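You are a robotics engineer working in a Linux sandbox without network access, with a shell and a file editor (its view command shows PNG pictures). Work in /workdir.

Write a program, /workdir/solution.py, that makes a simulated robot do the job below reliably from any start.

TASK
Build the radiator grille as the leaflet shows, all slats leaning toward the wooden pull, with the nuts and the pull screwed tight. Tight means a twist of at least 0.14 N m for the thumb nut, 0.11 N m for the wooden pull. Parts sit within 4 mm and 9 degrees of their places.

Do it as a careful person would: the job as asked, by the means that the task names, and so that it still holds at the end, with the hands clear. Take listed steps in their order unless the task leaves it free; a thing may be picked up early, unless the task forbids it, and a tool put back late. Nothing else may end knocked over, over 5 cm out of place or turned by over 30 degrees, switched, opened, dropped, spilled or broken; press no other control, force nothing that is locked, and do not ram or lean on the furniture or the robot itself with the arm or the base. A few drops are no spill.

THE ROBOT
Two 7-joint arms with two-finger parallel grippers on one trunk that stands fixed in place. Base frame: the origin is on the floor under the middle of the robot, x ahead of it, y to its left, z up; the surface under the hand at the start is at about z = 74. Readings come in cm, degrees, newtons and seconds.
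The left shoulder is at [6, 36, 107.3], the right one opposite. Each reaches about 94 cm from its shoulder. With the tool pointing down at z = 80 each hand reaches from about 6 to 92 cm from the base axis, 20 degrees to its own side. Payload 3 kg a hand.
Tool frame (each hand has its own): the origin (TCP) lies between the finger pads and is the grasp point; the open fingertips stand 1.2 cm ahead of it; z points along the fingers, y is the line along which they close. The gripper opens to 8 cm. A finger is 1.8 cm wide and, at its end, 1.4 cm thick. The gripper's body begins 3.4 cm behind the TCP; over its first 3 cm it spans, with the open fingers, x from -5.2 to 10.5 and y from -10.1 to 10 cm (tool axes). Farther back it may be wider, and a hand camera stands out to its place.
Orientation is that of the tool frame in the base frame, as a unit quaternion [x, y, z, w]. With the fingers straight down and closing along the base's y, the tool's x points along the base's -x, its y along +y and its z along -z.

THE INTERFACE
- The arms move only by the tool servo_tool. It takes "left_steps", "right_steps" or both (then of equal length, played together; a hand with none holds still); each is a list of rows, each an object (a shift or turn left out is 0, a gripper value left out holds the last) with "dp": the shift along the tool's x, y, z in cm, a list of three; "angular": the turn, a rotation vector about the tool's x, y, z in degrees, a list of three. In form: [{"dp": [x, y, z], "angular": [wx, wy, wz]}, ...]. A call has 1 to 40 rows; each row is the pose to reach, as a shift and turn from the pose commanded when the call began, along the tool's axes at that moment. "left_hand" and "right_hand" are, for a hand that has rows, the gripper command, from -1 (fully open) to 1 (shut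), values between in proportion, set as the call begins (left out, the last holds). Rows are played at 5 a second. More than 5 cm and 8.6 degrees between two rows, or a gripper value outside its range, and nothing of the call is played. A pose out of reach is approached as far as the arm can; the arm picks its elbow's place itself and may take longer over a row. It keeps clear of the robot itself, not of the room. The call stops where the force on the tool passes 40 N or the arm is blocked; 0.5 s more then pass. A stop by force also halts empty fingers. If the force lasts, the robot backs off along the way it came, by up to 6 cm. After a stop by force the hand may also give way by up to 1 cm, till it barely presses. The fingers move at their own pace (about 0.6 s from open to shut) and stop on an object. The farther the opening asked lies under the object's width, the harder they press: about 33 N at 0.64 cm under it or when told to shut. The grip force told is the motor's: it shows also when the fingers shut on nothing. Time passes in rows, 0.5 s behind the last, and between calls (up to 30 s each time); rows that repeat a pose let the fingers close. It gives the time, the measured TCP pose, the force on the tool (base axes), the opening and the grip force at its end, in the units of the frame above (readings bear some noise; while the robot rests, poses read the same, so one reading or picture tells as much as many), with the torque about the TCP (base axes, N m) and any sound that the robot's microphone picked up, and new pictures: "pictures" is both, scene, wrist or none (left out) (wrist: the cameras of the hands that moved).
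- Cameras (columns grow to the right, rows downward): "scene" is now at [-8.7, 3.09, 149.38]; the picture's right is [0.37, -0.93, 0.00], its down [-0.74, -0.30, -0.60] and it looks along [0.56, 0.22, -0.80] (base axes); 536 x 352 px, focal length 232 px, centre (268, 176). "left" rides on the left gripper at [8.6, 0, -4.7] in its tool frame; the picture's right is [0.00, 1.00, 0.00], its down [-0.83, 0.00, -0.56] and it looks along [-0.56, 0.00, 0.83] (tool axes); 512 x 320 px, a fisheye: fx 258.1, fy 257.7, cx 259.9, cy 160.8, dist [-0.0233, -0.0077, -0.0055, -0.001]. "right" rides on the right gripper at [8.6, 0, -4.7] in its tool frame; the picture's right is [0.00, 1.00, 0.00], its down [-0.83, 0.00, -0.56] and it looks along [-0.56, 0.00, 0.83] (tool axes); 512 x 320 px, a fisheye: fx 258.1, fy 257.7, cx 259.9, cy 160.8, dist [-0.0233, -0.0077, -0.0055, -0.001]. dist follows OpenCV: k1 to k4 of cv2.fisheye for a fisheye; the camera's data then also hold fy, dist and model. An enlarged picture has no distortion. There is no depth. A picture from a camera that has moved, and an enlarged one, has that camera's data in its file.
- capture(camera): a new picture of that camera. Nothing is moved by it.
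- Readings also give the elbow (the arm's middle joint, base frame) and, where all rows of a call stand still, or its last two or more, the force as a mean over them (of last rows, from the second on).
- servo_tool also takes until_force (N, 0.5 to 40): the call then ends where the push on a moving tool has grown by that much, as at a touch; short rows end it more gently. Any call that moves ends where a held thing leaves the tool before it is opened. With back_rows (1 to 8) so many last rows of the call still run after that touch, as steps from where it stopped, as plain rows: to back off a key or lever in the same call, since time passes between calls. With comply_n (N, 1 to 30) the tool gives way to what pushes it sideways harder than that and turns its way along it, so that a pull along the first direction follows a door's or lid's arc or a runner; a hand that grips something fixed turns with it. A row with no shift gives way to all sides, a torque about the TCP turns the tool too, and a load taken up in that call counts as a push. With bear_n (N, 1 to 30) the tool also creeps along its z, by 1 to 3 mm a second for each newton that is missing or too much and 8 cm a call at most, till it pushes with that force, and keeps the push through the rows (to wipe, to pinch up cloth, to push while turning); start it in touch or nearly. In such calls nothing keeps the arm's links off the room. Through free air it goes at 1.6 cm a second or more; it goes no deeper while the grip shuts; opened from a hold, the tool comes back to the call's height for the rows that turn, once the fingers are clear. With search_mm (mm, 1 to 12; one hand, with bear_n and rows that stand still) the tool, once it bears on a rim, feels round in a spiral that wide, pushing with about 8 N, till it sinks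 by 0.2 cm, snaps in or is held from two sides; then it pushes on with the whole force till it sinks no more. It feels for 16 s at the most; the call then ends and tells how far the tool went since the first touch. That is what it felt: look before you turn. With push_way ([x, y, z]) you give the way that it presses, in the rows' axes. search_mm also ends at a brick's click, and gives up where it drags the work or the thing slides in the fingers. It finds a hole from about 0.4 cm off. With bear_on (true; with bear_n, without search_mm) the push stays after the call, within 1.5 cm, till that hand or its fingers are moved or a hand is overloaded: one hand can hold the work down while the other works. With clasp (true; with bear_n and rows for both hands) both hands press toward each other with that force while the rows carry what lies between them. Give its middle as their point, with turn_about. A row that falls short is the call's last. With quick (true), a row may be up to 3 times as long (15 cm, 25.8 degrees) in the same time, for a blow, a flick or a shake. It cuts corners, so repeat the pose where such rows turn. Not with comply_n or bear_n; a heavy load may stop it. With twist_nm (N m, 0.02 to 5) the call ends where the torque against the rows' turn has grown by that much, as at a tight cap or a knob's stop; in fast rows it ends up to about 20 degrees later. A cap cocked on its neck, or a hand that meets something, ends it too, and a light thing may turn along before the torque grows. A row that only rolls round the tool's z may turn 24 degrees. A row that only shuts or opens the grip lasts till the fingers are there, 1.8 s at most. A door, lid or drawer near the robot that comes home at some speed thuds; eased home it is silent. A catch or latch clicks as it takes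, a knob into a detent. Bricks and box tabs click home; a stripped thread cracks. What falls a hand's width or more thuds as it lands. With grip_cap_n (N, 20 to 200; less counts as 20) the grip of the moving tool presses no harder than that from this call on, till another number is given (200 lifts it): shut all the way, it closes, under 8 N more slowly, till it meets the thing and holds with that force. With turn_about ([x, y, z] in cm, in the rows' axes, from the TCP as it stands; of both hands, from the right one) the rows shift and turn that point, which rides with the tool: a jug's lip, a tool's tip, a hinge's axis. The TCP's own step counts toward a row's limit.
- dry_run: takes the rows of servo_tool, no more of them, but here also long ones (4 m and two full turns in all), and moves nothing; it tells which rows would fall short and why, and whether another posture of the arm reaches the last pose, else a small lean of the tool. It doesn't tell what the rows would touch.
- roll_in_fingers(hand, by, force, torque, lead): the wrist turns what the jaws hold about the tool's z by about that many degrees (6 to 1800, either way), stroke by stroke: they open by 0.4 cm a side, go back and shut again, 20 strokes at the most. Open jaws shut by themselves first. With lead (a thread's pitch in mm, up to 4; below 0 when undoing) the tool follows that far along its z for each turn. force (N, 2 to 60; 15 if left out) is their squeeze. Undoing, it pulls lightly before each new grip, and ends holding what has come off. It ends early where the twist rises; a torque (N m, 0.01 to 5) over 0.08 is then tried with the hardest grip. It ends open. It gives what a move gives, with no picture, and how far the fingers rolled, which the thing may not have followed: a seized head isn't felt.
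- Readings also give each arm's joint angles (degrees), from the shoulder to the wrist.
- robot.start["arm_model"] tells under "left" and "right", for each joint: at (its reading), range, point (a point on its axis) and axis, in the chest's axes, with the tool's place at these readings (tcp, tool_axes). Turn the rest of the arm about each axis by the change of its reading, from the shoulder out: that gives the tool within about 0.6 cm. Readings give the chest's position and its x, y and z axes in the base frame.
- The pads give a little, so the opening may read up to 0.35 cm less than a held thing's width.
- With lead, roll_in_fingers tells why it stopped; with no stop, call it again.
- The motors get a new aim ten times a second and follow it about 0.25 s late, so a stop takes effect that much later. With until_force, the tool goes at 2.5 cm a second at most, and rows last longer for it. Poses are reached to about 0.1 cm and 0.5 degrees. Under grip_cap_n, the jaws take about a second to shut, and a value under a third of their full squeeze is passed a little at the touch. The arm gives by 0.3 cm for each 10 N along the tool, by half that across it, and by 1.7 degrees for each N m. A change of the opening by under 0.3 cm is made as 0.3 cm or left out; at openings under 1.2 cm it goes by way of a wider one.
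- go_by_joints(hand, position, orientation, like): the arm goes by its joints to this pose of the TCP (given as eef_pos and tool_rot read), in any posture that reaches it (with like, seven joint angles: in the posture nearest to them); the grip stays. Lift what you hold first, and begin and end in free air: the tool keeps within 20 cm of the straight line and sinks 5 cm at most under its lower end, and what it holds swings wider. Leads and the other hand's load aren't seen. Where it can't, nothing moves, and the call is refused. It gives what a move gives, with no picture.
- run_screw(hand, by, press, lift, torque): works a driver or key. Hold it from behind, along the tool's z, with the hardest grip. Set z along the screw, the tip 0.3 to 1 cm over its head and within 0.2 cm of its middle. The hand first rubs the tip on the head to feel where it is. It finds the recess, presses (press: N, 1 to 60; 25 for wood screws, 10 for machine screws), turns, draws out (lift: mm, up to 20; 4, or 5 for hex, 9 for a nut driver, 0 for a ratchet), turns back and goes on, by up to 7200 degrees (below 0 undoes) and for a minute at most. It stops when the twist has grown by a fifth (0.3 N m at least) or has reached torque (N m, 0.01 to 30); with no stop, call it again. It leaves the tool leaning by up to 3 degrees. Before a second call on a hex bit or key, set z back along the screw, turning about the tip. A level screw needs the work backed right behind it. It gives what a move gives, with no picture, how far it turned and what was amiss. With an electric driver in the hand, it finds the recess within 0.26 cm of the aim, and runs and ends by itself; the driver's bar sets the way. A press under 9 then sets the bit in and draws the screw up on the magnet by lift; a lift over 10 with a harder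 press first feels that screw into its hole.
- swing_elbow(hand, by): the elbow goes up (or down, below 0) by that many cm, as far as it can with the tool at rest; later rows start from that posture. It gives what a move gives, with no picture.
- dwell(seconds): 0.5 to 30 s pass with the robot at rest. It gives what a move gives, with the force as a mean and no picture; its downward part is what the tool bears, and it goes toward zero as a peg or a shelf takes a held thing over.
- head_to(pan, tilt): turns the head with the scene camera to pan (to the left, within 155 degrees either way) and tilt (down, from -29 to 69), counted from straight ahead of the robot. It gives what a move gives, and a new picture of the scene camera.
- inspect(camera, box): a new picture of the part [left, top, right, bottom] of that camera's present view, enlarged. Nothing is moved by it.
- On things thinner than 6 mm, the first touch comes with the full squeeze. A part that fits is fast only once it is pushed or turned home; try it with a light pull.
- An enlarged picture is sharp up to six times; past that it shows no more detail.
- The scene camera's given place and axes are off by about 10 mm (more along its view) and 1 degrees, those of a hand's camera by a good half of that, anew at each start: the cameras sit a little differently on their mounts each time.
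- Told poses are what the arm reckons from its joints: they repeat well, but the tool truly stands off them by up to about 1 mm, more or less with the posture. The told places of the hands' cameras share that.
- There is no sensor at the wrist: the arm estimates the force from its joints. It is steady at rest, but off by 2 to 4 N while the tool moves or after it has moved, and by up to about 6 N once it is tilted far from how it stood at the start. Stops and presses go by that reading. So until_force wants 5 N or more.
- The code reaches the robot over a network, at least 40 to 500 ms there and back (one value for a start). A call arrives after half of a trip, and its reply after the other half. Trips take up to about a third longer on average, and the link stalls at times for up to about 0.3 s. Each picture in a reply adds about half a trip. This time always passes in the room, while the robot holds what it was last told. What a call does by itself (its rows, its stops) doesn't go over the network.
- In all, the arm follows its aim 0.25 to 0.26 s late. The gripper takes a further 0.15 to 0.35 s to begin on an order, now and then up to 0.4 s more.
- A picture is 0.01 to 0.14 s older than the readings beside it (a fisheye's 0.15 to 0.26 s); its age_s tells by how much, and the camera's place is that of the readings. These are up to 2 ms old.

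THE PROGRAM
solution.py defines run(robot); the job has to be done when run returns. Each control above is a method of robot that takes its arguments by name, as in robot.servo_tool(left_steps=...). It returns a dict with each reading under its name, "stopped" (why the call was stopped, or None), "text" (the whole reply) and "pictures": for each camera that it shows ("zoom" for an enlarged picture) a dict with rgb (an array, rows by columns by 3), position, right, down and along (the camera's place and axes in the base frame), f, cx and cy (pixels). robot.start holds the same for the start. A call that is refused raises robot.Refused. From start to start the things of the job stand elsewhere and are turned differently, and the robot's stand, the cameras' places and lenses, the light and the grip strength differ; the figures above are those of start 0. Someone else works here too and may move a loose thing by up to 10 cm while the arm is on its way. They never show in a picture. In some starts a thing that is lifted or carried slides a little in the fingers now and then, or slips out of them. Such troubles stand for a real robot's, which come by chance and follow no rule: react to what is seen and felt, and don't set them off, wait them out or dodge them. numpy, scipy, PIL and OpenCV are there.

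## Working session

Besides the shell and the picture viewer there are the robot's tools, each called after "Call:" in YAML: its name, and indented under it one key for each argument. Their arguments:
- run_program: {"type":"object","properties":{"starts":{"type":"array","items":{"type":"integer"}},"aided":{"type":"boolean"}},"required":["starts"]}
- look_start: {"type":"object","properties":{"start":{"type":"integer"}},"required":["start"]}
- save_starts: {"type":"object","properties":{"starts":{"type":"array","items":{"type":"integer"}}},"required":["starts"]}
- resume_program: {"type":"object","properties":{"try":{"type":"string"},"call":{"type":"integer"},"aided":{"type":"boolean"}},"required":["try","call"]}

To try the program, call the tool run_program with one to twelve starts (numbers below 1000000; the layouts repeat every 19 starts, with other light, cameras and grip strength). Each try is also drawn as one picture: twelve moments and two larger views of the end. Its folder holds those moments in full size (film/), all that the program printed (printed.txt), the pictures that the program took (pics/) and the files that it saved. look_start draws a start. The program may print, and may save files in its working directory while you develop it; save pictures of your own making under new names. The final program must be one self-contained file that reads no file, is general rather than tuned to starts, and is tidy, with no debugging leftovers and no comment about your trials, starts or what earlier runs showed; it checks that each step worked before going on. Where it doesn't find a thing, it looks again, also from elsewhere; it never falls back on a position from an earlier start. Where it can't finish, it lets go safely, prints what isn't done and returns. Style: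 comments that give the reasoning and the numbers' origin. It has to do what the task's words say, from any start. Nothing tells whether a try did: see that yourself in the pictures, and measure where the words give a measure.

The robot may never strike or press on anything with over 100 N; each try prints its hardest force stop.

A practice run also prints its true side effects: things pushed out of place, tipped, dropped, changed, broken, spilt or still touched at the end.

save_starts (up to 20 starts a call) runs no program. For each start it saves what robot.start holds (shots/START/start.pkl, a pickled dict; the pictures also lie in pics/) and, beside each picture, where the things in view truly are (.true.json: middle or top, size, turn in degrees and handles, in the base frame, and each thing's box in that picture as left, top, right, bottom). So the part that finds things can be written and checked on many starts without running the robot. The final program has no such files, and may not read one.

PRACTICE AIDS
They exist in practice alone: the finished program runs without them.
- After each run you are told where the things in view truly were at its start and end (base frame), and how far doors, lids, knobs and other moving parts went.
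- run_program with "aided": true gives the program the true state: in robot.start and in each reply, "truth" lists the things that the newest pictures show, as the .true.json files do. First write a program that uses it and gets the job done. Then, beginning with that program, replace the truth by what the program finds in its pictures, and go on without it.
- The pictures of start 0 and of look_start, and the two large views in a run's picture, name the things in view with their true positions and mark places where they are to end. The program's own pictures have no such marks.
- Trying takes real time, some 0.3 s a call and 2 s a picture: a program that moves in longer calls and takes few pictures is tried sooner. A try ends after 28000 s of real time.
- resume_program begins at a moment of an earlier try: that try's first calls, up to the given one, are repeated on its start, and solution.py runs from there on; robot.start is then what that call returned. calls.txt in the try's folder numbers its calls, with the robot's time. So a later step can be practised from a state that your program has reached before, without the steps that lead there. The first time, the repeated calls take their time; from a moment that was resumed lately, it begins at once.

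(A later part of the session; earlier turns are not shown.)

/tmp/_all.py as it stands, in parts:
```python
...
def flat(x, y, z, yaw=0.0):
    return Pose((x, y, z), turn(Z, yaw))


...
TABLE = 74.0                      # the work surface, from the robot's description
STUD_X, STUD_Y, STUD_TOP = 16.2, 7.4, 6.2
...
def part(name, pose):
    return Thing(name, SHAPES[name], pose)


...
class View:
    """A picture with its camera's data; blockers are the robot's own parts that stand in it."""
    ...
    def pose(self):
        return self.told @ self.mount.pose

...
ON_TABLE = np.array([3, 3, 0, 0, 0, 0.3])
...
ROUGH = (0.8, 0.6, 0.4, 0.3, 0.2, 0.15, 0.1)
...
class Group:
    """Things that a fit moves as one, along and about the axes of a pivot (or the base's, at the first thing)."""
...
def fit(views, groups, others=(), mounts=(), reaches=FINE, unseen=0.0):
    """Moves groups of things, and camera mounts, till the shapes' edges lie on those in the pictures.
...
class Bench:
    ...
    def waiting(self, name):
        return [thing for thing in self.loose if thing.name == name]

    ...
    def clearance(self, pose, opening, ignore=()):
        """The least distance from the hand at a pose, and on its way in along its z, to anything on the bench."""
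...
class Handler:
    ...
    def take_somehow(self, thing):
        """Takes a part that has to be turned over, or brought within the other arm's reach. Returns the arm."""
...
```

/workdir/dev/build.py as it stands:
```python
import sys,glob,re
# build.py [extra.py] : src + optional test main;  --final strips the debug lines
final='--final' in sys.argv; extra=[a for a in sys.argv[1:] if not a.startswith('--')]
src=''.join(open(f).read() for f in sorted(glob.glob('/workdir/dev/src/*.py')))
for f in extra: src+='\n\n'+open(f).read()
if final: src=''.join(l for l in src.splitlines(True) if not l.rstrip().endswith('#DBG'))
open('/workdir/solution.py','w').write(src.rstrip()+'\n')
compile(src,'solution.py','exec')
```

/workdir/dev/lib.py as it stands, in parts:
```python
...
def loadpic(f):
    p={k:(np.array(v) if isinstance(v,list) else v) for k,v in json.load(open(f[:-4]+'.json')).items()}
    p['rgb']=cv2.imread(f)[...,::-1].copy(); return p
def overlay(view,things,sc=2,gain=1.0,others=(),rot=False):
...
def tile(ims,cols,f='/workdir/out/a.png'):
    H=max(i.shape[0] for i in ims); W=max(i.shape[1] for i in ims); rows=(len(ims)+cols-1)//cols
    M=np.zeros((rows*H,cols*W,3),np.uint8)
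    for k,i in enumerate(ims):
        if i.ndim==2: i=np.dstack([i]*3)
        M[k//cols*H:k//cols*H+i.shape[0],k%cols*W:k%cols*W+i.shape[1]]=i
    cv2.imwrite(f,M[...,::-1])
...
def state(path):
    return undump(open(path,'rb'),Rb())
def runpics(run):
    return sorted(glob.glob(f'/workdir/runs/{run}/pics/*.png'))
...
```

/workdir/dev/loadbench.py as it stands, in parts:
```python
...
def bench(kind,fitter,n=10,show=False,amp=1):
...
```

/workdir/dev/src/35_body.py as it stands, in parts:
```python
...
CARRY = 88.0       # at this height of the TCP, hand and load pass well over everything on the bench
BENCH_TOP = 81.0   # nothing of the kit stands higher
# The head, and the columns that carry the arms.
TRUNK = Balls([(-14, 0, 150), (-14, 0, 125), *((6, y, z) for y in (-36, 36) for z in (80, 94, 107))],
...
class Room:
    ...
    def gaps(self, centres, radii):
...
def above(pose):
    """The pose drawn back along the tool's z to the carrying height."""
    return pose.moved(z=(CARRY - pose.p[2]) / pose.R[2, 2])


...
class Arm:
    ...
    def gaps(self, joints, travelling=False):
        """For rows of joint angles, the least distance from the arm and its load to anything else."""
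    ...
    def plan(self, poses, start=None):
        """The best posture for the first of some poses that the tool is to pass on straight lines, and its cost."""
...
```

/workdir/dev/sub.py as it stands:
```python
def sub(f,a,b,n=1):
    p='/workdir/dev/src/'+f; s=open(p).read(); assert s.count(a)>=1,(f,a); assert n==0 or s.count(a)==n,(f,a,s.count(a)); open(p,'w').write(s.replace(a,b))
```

```bash
cd /workdir/dev; ./r <<'E'
from sub import sub
sub('35_body.py','''BENCH_TOP = 81.0   # nothing of the kit stands higher
''','''BENCH_TOP = TABLE + STUD_TOP  # nothing of the kit stands higher
''')
E
./r <<'E'
import time
os.chdir('/tmp')
class Done(Exception): pass
def take(self,arm,thing,grip):
    t=thing.pose@grip.pose
    print(arm.side,t.p,t.R[:,2],'clear',self.bench.clearance(t,grip.opening,[thing]),arm.plan([above(t),t]), arm.gaps(arm.plan([t])[0][None])); raise Done
Handler.take=take
for s in (19,20):
    F=state(f'/workdir/out/bench{s}.pkl'); B=F.bench
    for a in F.body.arms: a.chain.roll_sense=-a.sign
    nut=max(B.waiting('nut'),key=lambda t:t.pose.p[0]); t0=time.time()
    open('log.txt','w')
    try: F.take_somehow(nut)
    except (Done,Trouble) as e: print(repr(e))
    print(open('log.txt').read(),time.time()-t0)
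E
grep -n "leant" /workdir/runs/025_start9/log.txt | head -5; cat /workdir/runs/025_start9/printed.txt | head -20
```

```text
right [85.269  3.205 75.933] [ 0.431  0.68  -0.593] clear 0.27393593520729453 (array([-5.417, 44.385, 28.777, 96.215, 77.788, 18.14 , 53.   ]), np.float64(8.539239458701186)) [0.963]
Done()
somehow right nut [85.269  3.205 74.   ] tool z [ 0.431  0.68  -0.593] width 2.2 then False cost 20.8
 1.8979451656341553
right [ 76.628 -16.092  75.35 ] [-0.  0. -1.] clear 0.449999999999676 (array([16.905, 45.298, -1.55 , 79.217,  1.334, 55.496, 15.   ]), np.float64(2.5890610411076893)) [1.526]
Done()
somehow right nut [ 76.628 -16.092  74.   ] tool z [-0.  0. -1.] width 2.2 then False cost 3.09
 0.09661126136779785
148:   [servo_tool 992s] left hand out of reach, approached as far as the arm can: row 12 (row 12: joint 7 at its end (1 is at the shoulder); short by 0.0 cm and 13.0 degrees) | the left forearm leant on something, up to 80 N | hardest press of base, trun
149:   [servo_tool 993s] the left forearm leant on something, up to 52 N | hardest press of base, trunk or arm so far: 70 N | stopped in row 1 (left hand): the arm was blocked (forearm on something outside); the commanded pose is now the measured one
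150:   [servo_tool 999s] the left forearm leant on something, up to 52 N | hardest press of base, trunk or arm so far: 70 N | stopped in row 2 (left hand): the arm was blocked (forearm on something outside); the commanded pose is now the measured one
151:   [roll_in_fingers 1000s] the left forearm leant on something, up to 48 N | hardest press of base, trunk or arm so far: 70 N | stopped: the arm was blocked; the commanded pose is now the measured one | fingers rolled: 0.0 | strokes: 0
152:   [servo_tool 1001s] the left forearm leant on something, up to 51 N | hardest press of base, trunk or arm so far: 70 N | stopped in row 1 (left hand): the arm was blocked (forearm on something outside); the commanded pose is now the measured one
Looking again, as stopped in row 2 (left hand): the arm was blocked (forearm on something outside); the commanded pose is now the measured one.
Looking again, as stopped in row 2 (left hand): the arm was blocked (forearm on something outside); the commanded pose is now the measured one.
Looking again, as stopped in row 2 (left hand): the arm was blocked (forearm on something outside); the commanded pose is now the measured one.
Looking again, as stopped in row 2 (left hand): the arm was blocked (forearm on something outside); the commanded pose is now the measured one.
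Looking again, as stopped in row 2 (left hand): the arm was blocked (forearm on something outside); the commanded pose is now the measured one.
Giving up, as stopped in row 2 (left hand): the arm was blocked (forearm on something outside); the commanded pose is now the measured one. Not done: tightening the nut, fitting 1 x nut, fitting 1 x pull.
clock 1029.2 calls 550
```

```bash
cd /workdir/dev; python3 build.py; python3 -m pyflakes /workdir/solution.py 2>/dev/null | head
```

```text
(no output)
```

Call:
run_program:
  starts: [38,39,40,43,46,47,48,51]

```text
start 38: the program ran to its end; ended at 1255 s after 632 calls; force stops 0; side effects: none; picture: runs/026_start38/film.png
truly, at the start (base frame, cm): grille frame middle [53.7, 25.5, 77.1], turned -97.0 degrees; slotted rail middle [32.1, 30.2, 75.5], turned -86.0 degrees; cover strip middle [49.5, 2.2, 75.6], turned 0.0 degrees; slotted rail middle [37.9, 26.8, 75.5], turned -90.0 degrees; cover strip middle [49.5, -3.2, 75.6], turned 0.0 degrees; louvre slat middle [35.1, 60.9, 75.8], turned -7.0 degrees; louvre slat middle [38.0, 60.5, 75.8], turned -7.0 degrees; louvre slat middle [41.0, 60.1, 75.8], turned -7.0 degrees; louvre slat middle [44.0, 59.8, 75.8], turned -7.0 degrees; louvre slat middle [47.0, 59.4, 75.8], turned -7.0 degrees; louvre slat middle [50.0, 59.0, 75.8], turned -7.0 degrees; louvre slat middle [52.9, 58.7, 75.8], turned -7.0 degrees; louvre slat middle [55.9, 58.3, 75.8], turned -7.0 degrees; louvre slat middle [58.9, 57.9, 75.8], turned -7.0 degrees; louvre slat middle [61.9, 57.6, 75.8], turned -7.0 degrees; louvre slat middle [64.8, 57.2, 75.8], turned -7.0 degrees
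truly, at the end (base frame, cm): grille frame middle [53.5, 26.1, 77.1], turned -96.0 degrees; slotted rail middle [46.1, 26.9, 76.9], turned -96.0 degrees; cover strip middle [46.2, 26.8, 78.8], turned -96.0 degrees; slotted rail middle [60.9, 25.3, 76.9], turned -96.0 degrees; cover strip middle [60.9, 25.2, 78.8], turned 84.0 degrees; louvre slat middle [52.4, 15.8, 77.1], turned 84.0 degrees; louvre slat middle [52.7, 18.3, 77.1], turned 84.0 degrees; louvre slat middle [52.1, 13.2, 77.1], turned 84.0 degrees; louvre slat middle [52.9, 20.9, 77.1], turned 84.0 degrees; louvre slat middle [53.7, 28.7, 77.1], turned -96.0 degrees; louvre slat middle [54.9, 39.0, 77.1], turned 84.0 degrees; louvre slat middle [54.0, 31.3, 77.1], turned -96.0 degrees; louvre slat middle [54.4, 33.9, 77.1], turned 84.0 degrees; louvre slat middle [54.7, 36.4, 77.1], turned 84.0 degrees; louvre slat middle [53.1, 23.5, 77.1], turned 84.0 degrees; louvre slat middle [53.5, 26.1, 77.1], turned -96.0 degrees
Looking again, as no hand can get at the nut.
Looking again, as no hand can get at the nut.
Looking again, as no hand can get at the nut.
Looking again, as no hand can get at the nut.
Looking again, as no hand can get at the nut.
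Giving up, as no hand can get at the nut. Not done: fitting 1 x nut, fitting 1 x pull.
clock 1224.5 calls 632

start 39: the program ran to its end; ended at 1935 s after 967 calls; force stops 1, the hardest at 40 N; side effects: none; picture: runs/026_start39/film.png
truly, at the start (base frame, cm): grille frame middle [60.0, 16.5, 77.1], turned -95.0 degrees; slotted rail middle [36.1, 25.5, 75.5], turned -88.0 degrees; cover strip middle [53.3, -9.4, 75.6], turned 2.0 degrees; slotted rail middle [44.2, 15.1, 75.5], turned -87.0 degrees; cover strip middle [53.6, -14.8, 75.6], turned 2.0 degrees; louvre slat middle [43.5, 48.8, 75.8], turned -2.0 degrees; louvre slat middle [46.5, 48.7, 75.8], turned -2.0 degrees; louvre slat middle [49.5, 48.6, 75.8], turned -2.0 degrees; louvre slat middle [52.5, 48.5, 75.8], turned -2.0 degrees; louvre slat middle [55.5, 48.4, 75.8], turned -2.0 degrees; louvre slat middle [58.5, 48.3, 75.8], turned -2.0 degrees; louvre slat middle [61.5, 48.3, 75.8], turned -2.0 degrees; louvre slat middle [64.5, 48.2, 75.8], turned -2.0 degrees; louvre slat middle [67.5, 48.1, 75.8], turned -2.0 degrees; louvre slat middle [70.5, 48.0, 75.8], turned -2.0 degrees; louvre slat middle [73.5, 47.9, 75.8], turned -2.0 degrees
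truly, at the end (base frame, cm): grille frame middle [59.9, 15.4, 77.1], turned -95.0 degrees; slotted rail middle [52.5, 15.9, 76.9], turned -95.0 degrees; cover strip middle [67.3, 14.7, 78.8], turned 85.0 degrees; slotted rail middle [67.3, 14.7, 76.9], turned -95.0 degrees; cover strip middle [52.5, 16.0, 78.8], turned 85.0 degrees; louvre slat middle [60.0, 15.3, 77.1], turned 85.0 degrees; louvre slat middle [59.8, 12.7, 77.1], turned -95.0 degrees; louvre slat middle [60.2, 17.9, 77.1], turned 85.0 degrees; louvre slat middle [60.6, 23.1, 77.1], turned 85.0 degrees; louvre slat middle [60.9, 25.7, 77.1], turned 85.0 degrees; louvre slat middle [60.4, 20.5, 77.1], turned 85.0 degrees; louvre slat middle [59.5, 10.1, 77.1], turned 85.0 degrees; louvre slat middle [59.0, 5.0, 77.1], turned -95.0 degrees; louvre slat middle [58.7, 2.4, 77.1], turned -95.0 degrees; louvre slat middle [59.2, 7.6, 77.1], turned -95.0 degrees; louvre slat middle [61.1, 28.3, 77.1], turned 85.0 degrees
Looking again, as the fingers met something on the way down to the slat.
Looking again, as the slat isn't where it was seen.
Looking again, as the fingers met something on the way down to the slat.
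Looking again, as the fingers met something on the way down to the slat.
Looking again, as the slat doesn't sit in its place.
Looking again, as the slat stays 0.7 cm short of its place.
Looking again, as the fingers met something on the way down to the pull.
The grille is built; the nuts and the pull are tight.
clock 1934.8 calls 967

start 40: the program ran to its end; ended at 1223 s after 618 calls; force stops 0; side effects: none; picture: runs/026_start40/film.png
truly, at the start (base frame, cm): grille frame middle [53.1, 21.8, 77.1], turned -92.0 degrees; slotted rail middle [32.7, 28.0, 75.5], turned -98.0 degrees; cover strip middle [49.5, -2.8, 75.6], turned 0.0 degrees; slotted rail middle [39.0, 20.0, 75.5], turned -90.0 degrees; cover strip middle [49.5, -8.2, 75.6], turned 0.0 degrees; louvre slat middle [34.1, 57.3, 75.8], turned -7.0 degrees; louvre slat middle [37.0, 57.0, 75.8], turned -7.0 degrees; louvre slat middle [40.0, 56.6, 75.8], turned -7.0 degrees; louvre slat middle [43.0, 56.3, 75.8], turned -7.0 degrees; louvre slat middle [46.0, 56.0, 75.8], turned -7.0 degrees; louvre slat middle [49.0, 55.6, 75.8], turned -7.0 degrees; louvre slat middle [51.9, 55.3, 75.8], turned -7.0 degrees; louvre slat middle [54.9, 54.9, 75.8], turned -7.0 degrees; louvre slat middle [57.9, 54.6, 75.8], turned -7.0 degrees; louvre slat middle [60.9, 54.2, 75.8], turned -7.0 degrees; louvre slat middle [63.9, 53.9, 75.8], turned -7.0 degrees
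truly, at the end (base frame, cm): grille frame middle [53.0, 21.7, 77.1], turned -92.0 degrees; slotted rail middle [60.4, 21.4, 76.9], turned -92.0 degrees; cover strip middle [60.4, 21.4, 78.8], turned -92.0 degrees; slotted rail middle [45.6, 21.8, 76.9], turned -92.0 degrees; cover strip middle [45.7, 21.9, 78.8], turned 88.0 degrees; louvre slat middle [52.7, 8.6, 77.1], turned -91.0 degrees; louvre slat middle [52.7, 11.2, 77.1], turned 89.0 degrees; louvre slat middle [52.9, 16.4, 77.1], turned 89.0 degrees; louvre slat middle [52.8, 13.8, 77.1], turned 89.0 degrees; louvre slat middle [52.8, 19.0, 77.1], turned -91.0 degrees; louvre slat middle [53.1, 26.8, 77.1], turned -91.0 degrees; louvre slat middle [53.4, 34.6, 77.1], turned 89.0 degrees; louvre slat middle [53.2, 29.4, 77.1], turned -91.0 degrees; louvre slat middle [53.3, 32.0, 77.1], turned 89.0 degrees; louvre slat middle [53.0, 21.6, 77.1], turned -91.0 degrees; louvre slat middle [53.1, 24.2, 77.1], turned 89.0 degrees
Looking again, as the nut isn't where it was seen.
Looking again, as the nut isn't where it was seen.
Looking again, as the nut isn't where it was seen.
Looking again, as the nut isn't where it was seen.
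Looking again, as the nut isn't where it was seen.
Looking again, as the nut isn't where it was seen.
Giving up, as the nut isn't where it was seen. Not done: fitting 2 x nut, fitting 1 x pull.
clock 1223.1 calls 618

start 43: the program ran to its end; ended at 1529 s after 769 calls; force stops 0; side effects: none; picture: runs/026_start43/film.png
truly, at the start (base frame, cm): grille frame middle [57.5, 11.4, 77.1], turned 99.0 degrees; slotted rail middle [33.0, 15.9, 75.5], turned -82.0 degrees; cover strip middle [49.6, -12.3, 75.6], turned 1.0 degrees; slotted rail middle [39.8, 9.7, 75.5], turned -89.0 degrees; cover strip middle [49.7, -17.7, 75.6], turned 1.0 degrees; louvre slat middle [37.9, 45.2, 75.8], turned -8.0 degrees; louvre slat middle [40.8, 44.8, 75.8], turned -8.0 degrees; louvre slat middle [43.8, 44.4, 75.8], turned -8.0 degrees; louvre slat middle [46.8, 44.0, 75.8], turned -8.0 degrees; louvre slat middle [49.8, 43.6, 75.8], turned -8.0 degrees; louvre slat middle [52.7, 43.2, 75.8], turned -8.0 degrees; louvre slat middle [55.7, 42.8, 75.8], turned -8.0 degrees; louvre slat middle [58.7, 42.4, 75.8], turned -8.0 degrees; louvre slat middle [61.7, 42.1, 75.8], turned -8.0 degrees; louvre slat middle [64.6, 41.7, 75.8], turned -8.0 degrees; louvre slat middle [67.6, 41.3, 75.8], turned -8.0 degrees
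truly, at the end (base frame, cm): grille frame middle [57.6, 10.3, 77.1], turned 100.0 degrees; slotted rail middle [50.3, 9.0, 76.9], turned 100.0 degrees; cover strip middle [64.9, 11.5, 78.8], turned -80.0 degrees; slotted rail middle [64.9, 11.5, 76.9], turned 100.0 degrees; cover strip middle [50.4, 9.0, 78.8], turned -80.0 degrees; louvre slat middle [55.4, 23.0, 77.1], turned -80.0 degrees; louvre slat middle [55.8, 20.5, 77.1], turned -80.0 degrees; louvre slat middle [56.4, 17.9, 77.1], turned -80.0 degrees; louvre slat middle [56.8, 15.3, 77.1], turned -80.0 degrees; louvre slat middle [57.2, 12.8, 77.1], turned -80.0 degrees; louvre slat middle [59.0, 2.5, 77.1], turned 100.0 degrees; louvre slat middle [58.5, 5.1, 77.1], turned -80.0 degrees; louvre slat middle [57.7, 10.2, 77.1], turned 100.0 degrees; louvre slat middle [58.0, 7.7, 77.1], turned -80.0 degrees; louvre slat middle [59.4, 0.0, 77.1], turned 100.0 degrees; louvre slat middle [59.8, -2.6, 77.1], turned -80.0 degrees
The grille is built; the nuts and the pull are tight.
clock 1529.2 calls 769

start 46: the program ran to its end; ended at 670 s after 464 calls; force stops 0; side effects: none; picture: runs/026_start46/film.png
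truly, at the start (base frame, cm): grille frame middle [53.8, 10.0, 77.1], turned -88.0 degrees; slotted rail middle [26.9, 14.0, 75.5], turned -89.0 degrees; cover strip middle [42.8, -13.2, 75.6], turned 3.0 degrees; slotted rail middle [35.6, 10.9, 75.5], turned -87.0 degrees; cover strip middle [43.1, -18.6, 75.6], turned 3.0 degrees; louvre slat middle [27.1, 46.8, 75.8], turned -12.0 degrees; louvre slat middle [30.0, 46.2, 75.8], turned -12.0 degrees; louvre slat middle [32.9, 45.6, 75.8], turned -12.0 degrees; louvre slat middle [35.9, 44.9, 75.8], turned -12.0 degrees; louvre slat middle [38.8, 44.3, 75.8], turned -12.0 degrees; louvre slat middle [41.7, 43.6, 75.8], turned -12.0 degrees; louvre slat middle [44.7, 43.0, 75.8], turned -12.0 degrees; louvre slat middle [47.6, 42.4, 75.8], turned -12.0 degrees; louvre slat middle [50.5, 41.7, 75.8], turned -12.0 degrees; louvre slat middle [53.4, 41.1, 75.8], turned -12.0 degrees; louvre slat middle [56.4, 40.5, 75.8], turned -12.0 degrees
truly, at the end (base frame, cm): grille frame middle [53.8, 10.0, 77.1], turned -88.0 degrees; slotted rail middle [61.3, 10.2, 76.9], turned -88.0 degrees; cover strip middle [42.8, -13.2, 75.6], turned 3.0 degrees; slotted rail middle [46.4, 9.6, 76.9], turned -88.0 degrees; cover strip middle [43.1, -18.6, 75.6], turned 3.0 degrees; louvre slat middle [26.9, 46.8, 75.8], turned -12.0 degrees; louvre slat middle [29.9, 46.2, 75.8], turned -12.0 degrees; louvre slat middle [54.0, 4.7, 77.1], turned 92.0 degrees; louvre slat middle [54.0, 7.3, 77.1], turned -88.0 degrees; louvre slat middle [53.7, 9.8, 77.1], turned 92.0 degrees; louvre slat middle [53.7, 12.5, 77.1], turned 92.0 degrees; louvre slat middle [53.7, 15.1, 77.1], turned -88.0 degrees; louvre slat middle [49.4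, 40.1, 75.7], turned -157.0 degrees; louvre slat middle [53.7, 17.7, 77.1], turned -88.0 degrees; louvre slat middle [53.3, 20.3, 77.1], turned 92.0 degrees; louvre slat middle [53.4, 22.9, 77.1], turned -88.0 degrees
Looking again, as stopped (left hand): the held thing left the tool; the commanded pose is now the measured one.
Looking again, as no hand can get at the slat.
Looking again, as no hand can get at the slat.
Looking again, as no hand can get at the slat.
Looking again, as no hand can get at the slat.
Looking again, as no hand can get at the slat.
Giving up, as no hand can get at the slat. Not done: fitting 3 x slat, fitting 2 x strip, fitting 4 x nut, fitting 1 x pull.
clock 670.1 calls 464

start 47: the program ran to its end; ended at 1183 s after 828 calls; force stops 1, the hardest at 40 N; side effects: none; picture: runs/026_start47/film.png
truly, at the start (base frame, cm): grille frame middle [53.2, 22.6, 77.1], turned -89.0 degrees; slotted rail middle [30.6, 21.1, 75.5], turned -89.0 degrees; cover strip middle [47.5, -2.3, 75.6], turned -10.0 degrees; slotted rail middle [35.9, 25.0, 75.5], turned -93.0 degrees; cover strip middle [46.6, -7.7, 75.6], turned -10.0 degrees; louvre slat middle [38.7, 53.8, 75.8], turned 3.0 degrees; louvre slat middle [41.7, 54.0, 75.8], turned 3.0 degrees; louvre slat middle [44.7, 54.1, 75.8], turned 3.0 degrees; louvre slat middle [47.7, 54.3, 75.8], turned 3.0 degrees; louvre slat middle [50.7, 54.5, 75.8], turned 3.0 degrees; louvre slat middle [53.7, 54.6, 75.8], turned 3.0 degrees; louvre slat middle [56.7, 54.8, 75.8], turned 3.0 degrees; louvre slat middle [59.7, 54.9, 75.8], turned 3.0 degrees; louvre slat middle [62.7, 55.1, 75.8], turned 3.0 degrees; louvre slat middle [65.7, 55.3, 75.8], turned 3.0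 degrees; louvre slat middle [68.7, 55.4, 75.8], turned 3.0 degrees
truly, at the end (base frame, cm): grille frame middle [53.2, 22.7, 77.1], turned -89.0 degrees; slotted rail middle [45.8, 22.5, 76.9], turned -89.0 degrees; cover strip middle [60.7, 22.7, 79.1], turned 91.0 degrees; slotted rail middle [60.6, 22.7, 76.9], turned -89.0 degrees; cover strip middle [30.1, 0.0, 74.4], turned -90.0 degrees; louvre slat middle [53.3, 14.8, 77.1], turned -89.0 degrees; louvre slat middle [53.2, 20.0, 77.1], turned 91.0 degrees; louvre slat middle [53.2, 17.4, 77.1], turned -89.0 degrees; louvre slat middle [53.0, 30.4, 77.1], turned 91.0 degrees; louvre slat middle [53.1, 25.2, 77.1], turned 91.0 degrees; louvre slat middle [53.0, 27.8, 77.1], turned -89.0 degrees; louvre slat middle [53.1, 33.0, 77.1], turned -89.0 degrees; louvre slat middle [53.2, 22.6, 77.1], turned -89.0 degrees; louvre slat middle [53.3, 9.6, 77.1], turned 91.0 degrees; louvre slat middle [53.3, 12.2, 77.1], turned 91.0 degrees; louvre slat middle [52.9, 35.6, 77.1], turned 91.0 degrees
Looking again, as the strip doesn't go onto its studs.
Looking again, as the strip doesn't go onto its studs.
Looking again, as the strip doesn't go onto its studs.
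Looking again, as the strip doesn't go onto its studs.
Looking again, as the strip doesn't go onto its studs.
Giving up, as the strip doesn't go onto its studs. Not done: fitting 1 x strip, fitting 4 x nut, fitting 1 x pull.
clock 1183.2 calls 828

start 48: the program ran to its end; ended at 1865 s after 1023 calls; force stops 0; side effects: none; picture: runs/026_start48/film.png
truly, at the start (base frame, cm): grille frame middle [56.5, 10.6, 77.1], turned -81.0 degrees; slotted rail middle [33.2, 22.5, 75.5], turned -95.0 degrees; cover strip middle [49.5, -12.8, 75.6], turned 0.0 degrees; slotted rail middle [39.5, 9.9, 75.5], turned -88.0 degrees; cover strip middle [49.5, -18.2, 75.6], turned 0.0 degrees; louvre slat middle [43.5, 42.5, 75.8], turned 5.0 degrees; louvre slat middle [46.5, 42.8, 75.8], turned 5.0 degrees; louvre slat middle [49.4, 43.0, 75.8], turned 5.0 degrees; louvre slat middle [52.4, 43.3, 75.8], turned 5.0 degrees; louvre slat middle [55.4, 43.6, 75.8], turned 5.0 degrees; louvre slat middle [58.4, 43.8, 75.8], turned 5.0 degrees; louvre slat middle [61.4, 44.1, 75.8], turned 5.0 degrees; louvre slat middle [64.4, 44.4, 75.8], turned 5.0 degrees; louvre slat middle [67.4, 44.7, 75.8], turned 5.0 degrees; louvre slat middle [70.4, 44.9, 75.8], turned 5.0 degrees; louvre slat middle [73.4, 45.2, 75.8], turned 5.0 degrees
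truly, at the end (base frame, cm): grille frame middle [56.8, 10.0, 77.1], turned -81.0 degrees; slotted rail middle [49.6, 8.7, 76.9], turned -81.0 degrees; cover strip middle [64.2, 11.2, 78.8], turned 99.0 degrees; slotted rail middle [64.3, 11.2, 76.9], turned -81.0 degrees; cover strip middle [49.6, 8.7, 78.8], turned 99.0 degrees; louvre slat middle [59.1, -2.8, 77.1], turned -81.0 degrees; louvre slat middle [58.5, -0.3, 77.1], turned -81.0 degrees; louvre slat middle [58.2, 2.3, 77.1], turned 99.0 degrees; louvre slat middle [55.6, 17.7, 77.1], turned -81.0 degrees; louvre slat middle [56.0, 15.1, 77.1], turned 99.0 degrees; louvre slat middle [57.0, 10.0, 77.1], turned -81.0 degrees; louvre slat middle [56.5, 12.5, 77.1], turned -81.0 degrees; louvre slat middle [55.1, 20.2, 77.1], turned -81.0 degrees; louvre slat middle [54.8, 22.8, 77.1], turned 99.0 degrees; louvre slat middle [57.7, 4.8, 77.1], turned -81.0 degrees; louvre slat middle [57.4, 7.4, 77.1], turned 99.0 degrees
Looking again, as stopped in row 4 (right hand): the held thing left the tool; the commanded pose is now the measured one.
Looking again, as go_by_joints was refused: it found no way there; nothing moved.
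Looking again, as the strip doesn't sit in its place.
Looking again, as the strip doesn't sit in its place.
Looking again, as the strip doesn't sit in its place.
Looking again, as the strip doesn't sit in its place.
Looking again, as stopped in row 7 (left hand): the held thing left the tool; the commanded pose is now the measured one.
Looking again, as the nut doesn't sit in its place.
Looking again, as stopped (left hand): the held thing left the tool; the commanded pose is now the measured one.
Looking again, as out of reach.
Looking again, as the nut isn't where it was seen.
Looking again, as the nut isn't where it was seen.
Looking again, as the nut isn't where it was seen.
Looking again, as the nut isn't where it was seen.
Looking again, as the nut isn't where it was seen.
Giving up, as the nut isn't where it was seen. Not done: fitting 1 x nut, fitting 1 x pull.
clock 1865.1 calls 1023

start 51: the program ran to its end; ended at 132 s after 100 calls; force stops 0; side effects: none; picture: runs/026_start51/film.png
truly, at the start (base frame, cm): grille frame middle [62.5, 17.8, 77.1], turned 90.0 degrees; slotted rail middle [44.3, 23.0, 75.5], turned -88.0 degrees; cover strip middle [59.5, -7.8, 75.6], turned 0.0 degrees; slotted rail middle [49.0, 15.0, 75.5], turned -90.0 degrees; cover strip middle [59.5, -13.2, 75.6], turned 0.0 degrees; louvre slat middle [50.1, 47.5, 75.8], turned 8.0 degrees; louvre slat middle [53.1, 47.9, 75.8], turned 8.0 degrees; louvre slat middle [56.1, 48.3, 75.8], turned 8.0 degrees; louvre slat middle [59.0, 48.7, 75.8], turned 8.0 degrees; louvre slat middle [62.0, 49.1, 75.8], turned 8.0 degrees; louvre slat middle [65.0, 49.5, 75.8], turned 8.0 degrees; louvre slat middle [67.9, 49.9, 75.8], turned 8.0 degrees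; louvre slat middle [70.9, 50.3, 75.8], turned 8.0 degrees; louvre slat middle [73.9, 50.7, 75.8], turned 8.0 degrees; louvre slat middle [76.9, 51.1, 75.8], turned 8.0 degrees; louvre slat middle [79.8, 51.5, 75.8], turned 8.0 degrees
truly, at the end (base frame, cm): grille frame middle [62.5, 17.8, 77.1], turned 90.0 degrees; slotted rail middle [44.3, 23.0, 75.5], turned -88.0 degrees; cover strip middle [59.5, -7.8, 75.6], turned 0.0 degrees; slotted rail middle [49.0, 15.0, 75.5], turned -90.0 degrees; cover strip middle [59.5, -13.2, 75.6], turned 0.0 degrees; louvre slat middle [50.1, 47.5, 75.8], turned 8.0 degrees; louvre slat middle [53.1, 47.9, 75.8], turned 8.0 degrees; louvre slat middle [56.1, 48.3, 75.8], turned 8.0 degrees; louvre slat middle [59.0, 48.7, 75.8], turned 8.0 degrees; louvre slat middle [62.0, 49.1, 75.8], turned 8.0 degrees; louvre slat middle [65.0, 49.5, 75.8], turned 8.0 degrees; louvre slat middle [67.9, 49.9, 75.8], turned 8.0 degrees; louvre slat middle [70.9, 50.3, 75.8], turned 8.0 degrees; louvre slat middle [73.9, 50.7, 75.8], turned 8.0 degrees; louvre slat middle [76.9, 51.1, 75.8], turned 8.0 degrees; louvre slat middle [79.8, 51.5, 75.8], turned 8.0 degrees
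Looking from elsewhere, as the right hand can't reach [63. 24. 94.].
Looking from elsewhere, as the right hand can't reach [63. 24. 94.].
Looking from elsewhere, as the right hand can't reach [63. 24. 94.].
Giving up, as the work can't be made out. Not done: fitting 2 x rail, fitting 11 x slat, fitting 2 x strip, fitting 4 x nut, fitting 1 x pull.
clock 132.2 calls 100
```

```bash
cd /workdir/runs; for s in 51 38 40; do echo "=== $s"; grep -n "TROUBLE" 026_start$s/log.txt | head -8; done; echo; cut -c1-200 026_start51/log.txt | head -30
```

```text
=== 51
=== 38
156:TROUBLE 1213.6 no hand can get at the nut
158:TROUBLE 1224.5 no hand can get at the nut
160:TROUBLE 1224.5 no hand can get at the nut
162:TROUBLE 1224.5 no hand can get at the nut
164:TROUBLE 1224.5 no hand can get at the nut
166:TROUBLE 1224.5 no hand can get at the nut
=== 40
131:TROUBLE 906.4 the nut isn't where it was seen
149:TROUBLE 1098.8 the nut isn't where it was seen
154:TROUBLE 1122.0 the nut isn't where it was seen
159:TROUBLE 1145.3 the nut isn't where it was seen
164:TROUBLE 1168.1 the nut isn't where it was seen
169:TROUBLE 1191.2 the nut isn't where it was seen
174:TROUBLE 1214.4 the nut isn't where it was seen

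room 36.25 61.75 [(array([ 86.73, -57.05]), 1), (array([84.99,  4.87]), 6)]
left 5 share 0.98 mount [-0.04 -0.51  1.44] [-0.53 -0.52  0.6 ] frame [62.4  17.77 74.  ] 90.42
stud redness [0.18 0.48]
room 36.0 61.5 [(array([ 86.08, -56.99]), 1), (array([84.35,  4.65]), 6)]
left 5 share 0.98 mount [-0.06 -0.44  1.43] [-0.44 -0.5   0.43] frame [62.41 17.75 74.  ] 90.58
stud redness [0.17 0.47]
room 36.75 62.25 [(array([ 87.43, -56.15]), 2), (array([85.6 ,  5.11]), 6)]
left 5 share 0.98 mount [-0.06 -0.44  1.44] [-0.44 -0.5   0.52] frame [62.42 17.74 74.  ] 90.5
stud redness [0.18 0.47]
```

```bash
cd /workdir/runs; grep -v "^   \[" 026_start38/log.txt | cut -c1-220 | head -14; echo ...; grep -v "^   \[" 026_start38/log.txt | cut -c1-220 | tail -22 | head -14; echo ======; grep -v "^   \[" 026_start40/log.txt | cut -c1-220 | head -14;  echo ...; grep -v "^   \[" 026_start40/log.txt | cut -c1-220 | tail -32 | head -20
```

```text
room 29.75 73.5 [(array([ 80.07, -46.3 ]), 1), (array([78.12, 28.4 ]), 3)]
left 5 share 0.96 mount [ 0.29  0.42 -0.91] [ 0.57 -0.84  0.16] frame [53.67 25.58 74.  ] 83.32
stud redness [0.48 0.22]
right 5 share 0.91 mount [-0.34 -0.12  0.81] [-0.2   0.1  -0.11] frame [53.84 25.6  74.  ] -96.59
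stud redness [0.16 0.5 ]
scene share 0.98 [-0.61  0.54 -0.85] [-1.12 -0.52  0.45]
room 26.5 73.25 [(array([ 75.17, -43.79]), 0), (array([73.88, 28.3 ]), 3)]
strip [([49.7, 2.3], 0, 0.99), ([49.7, -3.1], 0, 0.98)]
rail [([38.0, 26.8], -90, 0.88), ([32.2, 30.3], -86, 0.88)]
slat [([49.9, 59.1], 83, 0.83), ([47.0, 59.5], 83, 0.82), ([35.0, 61.0], 83, 0.81), ([64.8, 57.3], 83, 0.79), ([52.9, 58.8], 83, 0.78), ([44.0, 59.9], 83, 0.78), ([61.8, 57.7], 83, 0.77), ([55.9, 58.4], 83, 0.76), ([58.9
pull [([69.6, 9.1], 84, 0.79)]
nut [([56.5, -11.4], -4, 0.83), ([85.6, 3.5], 0, 0.82), ([33.1, -10.4], 1, 0.8), ([38.7, -9.5], 0, 0.74)]
choose right rail [32.2  30.28 74.  ] -86 place [46.49 26.45 75.4 ] -97 cost 3.27
  sight 0.89 [32.25 30.35 74.  ] -85.55 moved [0.08 0.05]
...
  confirm 0.96 [-0.02 -0.01  0.05] 0.11
  turns 6.28 stroke 170.0 880.5
  confirm 0.95 [ 0.01  0.   -0.  ] 0.07
choose left nut [ 33.14 -10.43  74.  ] -59 place [62.76 41.31 79.2 ] 83 cost 1.64
  sight 0.99 [ 32.93 -10.29  74.  ] 123.25 moved [0.25 2.32]
  sight 0.92 [ 32.9  -10.24  74.  ] 123.25 moved [0.06 0.  ]
  load 0.97 0.82 frame moved [0.02 0.02] 0.02 slid [ 0.07 -0.17 -0.02] [0.01 0.23 0.  ]
  short 0.02 [ 0.2 -0.9  2.2]
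  confirm 0.96 [ 0.   -0.01  0.03] 0.13
  turns 6.15 stroke 170.0 1057.1
  confirm 0.96 [ 0.02 -0.   -0.02] 0.29
TROUBLE 1213.6 no hand can get at the nut
survey: grille 0.92 [53.61 26.15 74.  ] -96.1
TROUBLE 1224.5 no hand can get at the nut
======
room 25.25 67.75 [(array([  64.56, -104.61]), -3), (array([ 71.12, -46.9 ]), 0), (array([67.74, 24.02]), -1)]
left 4 share 0.97 mount [ 0.07 -0.04 -1.12] [-0.23  0.26 -0.4 ] frame [53.2 21.9 74. ] 88.67
stud redness [0.46 0.21]
right 5 share 0.97 mount [ 0.28  0.12 -0.32] [-0.36 -0.24  0.28] frame [53.23 21.64 74.  ] -91.75
stud redness [0.13 0.5 ]
scene share 0.99 [ 1.28 -0.39 -1.13] [ 0.78  0.22 -0.36]
room 27.0 68.0 [(array([ 74.91, -49.26]), 0), (array([70.93, 22.67]), -1)]
strip [([49.6, -3.0], 0, 0.98), ([49.6, -8.5], 0, 0.97)]
rail [([39.1, 19.8], -90, 0.92), ([32.8, 27.8], -98, 0.89)]
slat [([49.1, 55.4], 83, 0.8), ([52.1, 55.1], 83, 0.77), ([34.2, 57.2], 83, 0.77), ([46.1, 55.8], 83, 0.76), ([55.1, 54.7], 83, 0.75), ([58.0, 54.4], 83, 0.73), ([61.0, 54.0], 83, 0.71), ([64.0, 53.6], 83, 0.71), ([43.1,
pull [([43.0, -20.1], 166, 0.81)]
nut [([52.6, -14.1], 4, 0.83), ([60.6, -14.0], -4, 0.83), ([31.7, 6.3], 1, 0.78), ([33.6, -12.5], 0, 0.76)]
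choose right rail [39.12 19.82 74.  ] -90 place [45.83 21.86 75.4 ] -92 cost 3.03
  sight 0.96 [39.21 19.77 74.  ] -90.11 moved [0.11 0.05]
...
  short 0.03 [-0.9 -2.8  1. ]
  confirm 0.97 [-0.02  0.    0.03] 0.08
  turns 6.09 stroke 170.0 964.7
  confirm 0.92 [-0.01  0.02  0.  ] 0.11
choose left nut [ 52.64 -14.05  74.  ] -56 place [60.9  37.76 79.2 ] 89 cost 1.66
  sight 0.43 [ 52.84 -14.01  74.  ] 123.16 moved [0.2  0.82]
TROUBLE 1098.8 the nut isn't where it was seen
survey: grille 0.91 [53.16 21.4  74.  ] -91.74
nut [([52.6, -14.1], 4, 0.84)]
choose left nut [ 52.65 -14.05  74.  ] -56 place [61.05 37.37 79.2 ] -92 cost 1.66
  sight 0.38 [ 52.89 -14.    74.  ] 122.23 moved [0.25 1.87]
TROUBLE 1122.0 the nut isn't where it was seen
survey: grille 0.9 [53.16 21.4  74.  ] -91.74
nut [([52.6, -14.1], 4, 0.84)]
choose left nut [ 52.64 -14.05  74.  ] -56 place [61.05 37.37 79.2 ] -92 cost 1.66
  sight 0.35 [ 52.87 -13.98  74.  ] 124.9 moved [0.23 0.76]
TROUBLE 1145.3 the nut isn't where it was seen
survey: grille 0.9 [53.16 21.4  74.  ] -91.74
nut [([52.6, -14.1], 4, 0.83)]
choose left nut [ 52.65 -14.05  74.  ] -56 place [61.05 37.37 79.2 ] -92 cost 1.66
```

```bash
cd /workdir/dev; ls /workdir/runs/026_start40/*.pkl | tr '\n' ' '; ls /workdir/runs/026_start40/pics | tail -30 | tr '\n' ' '; tail -12 /workdir/runs/026_start40/calls.txt | cut -c1-200; ./r <<'E'
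run='026_start40'
F=state(sorted(glob.glob(f'/workdir/runs/{run}/t*.pkl'),key=os.path.getmtime)[-1]); B=F.bench
fs=runpics(run)
print(fs[-8:])
V=View(loadpic(fs[-2]),F.body.left.mount)
nut=part('nut',flat(52.64,-14.05,74))
a=overlay(V,[nut],2)
fit([V],[Group([nut],ON_TABLE)],[],reaches=ROUGH)
tile([overlay(V,[],2),a,overlay(V,[nut],2)],3)
E
```

```text
/workdir/runs/026_start40/s312.pkl /workdir/runs/026_start40/s335.pkl /workdir/runs/026_start40/s358.pkl /workdir/runs/026_start40/s378.pkl /workdir/runs/026_start40/s454.pkl /workdir/runs/026_start40/s487.pkl /workdir/runs/026_start40/s545.pkl /workdir/runs/026_start40/s68.pkl /workdir/runs/026_start40/s91.pkl /workdir/runs/026_start40/t458.pkl /workdir/runs/026_start40/t549.pkl /workdir/runs/026_start40/t562.pkl /workdir/runs/026_start40/t575.pkl /workdir/runs/026_start40/t588.pkl /workdir/runs/026_start40/t601.pkl /workdir/runs/026_start40/t614.pkl 641_zoom.json 641_zoom.png 645_zoom.json 645_zoom.png 646_left.json 646_left.png 651_zoom.json 651_zoom.png 652_zoom.json 652_zoom.png 653_zoom.json 653_zoom.png 654_zoom.json 654_zoom.png 658_zoom.json 658_zoom.png 659_left.json 659_left.png 664_zoom.json 664_zoom.png 665_zoom.json 665_zoom.png 666_zoom.json 666_zoom.png 667_zoom.json 667_zoom.png 671_zoom.json 671_zoom.png 672_left.json 672_left.png 607 1201.4 s inspect
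608 1201.8 s inspect
609 1202.2 s inspect
610 1202.6 s inspect
611 1211.8 s go_by_joints
612 1213.2 s servo_tool
613 1214.4 s dwell
614 1214.7 s inspect
615 1215.1 s capture
616 1216.6 s servo_tool
617 1217.8 s servo_tool
618 1223.1 s go_by_joints
['/workdir/runs/026_start40/pics/658_zoom.png', '/workdir/runs/026_start40/pics/659_left.png', '/workdir/runs/026_start40/pics/664_zoom.png', '/workdir/runs/026_start40/pics/665_zoom.png', '/workdir/runs/026_start40/pics/666_zoom.png', '/workdir/runs/026_start40/pics/667_zoom.png', '/workdir/runs/026_start40/pics/671_zoom.png', '/workdir/runs/026_start40/pics/672_left.png']
```

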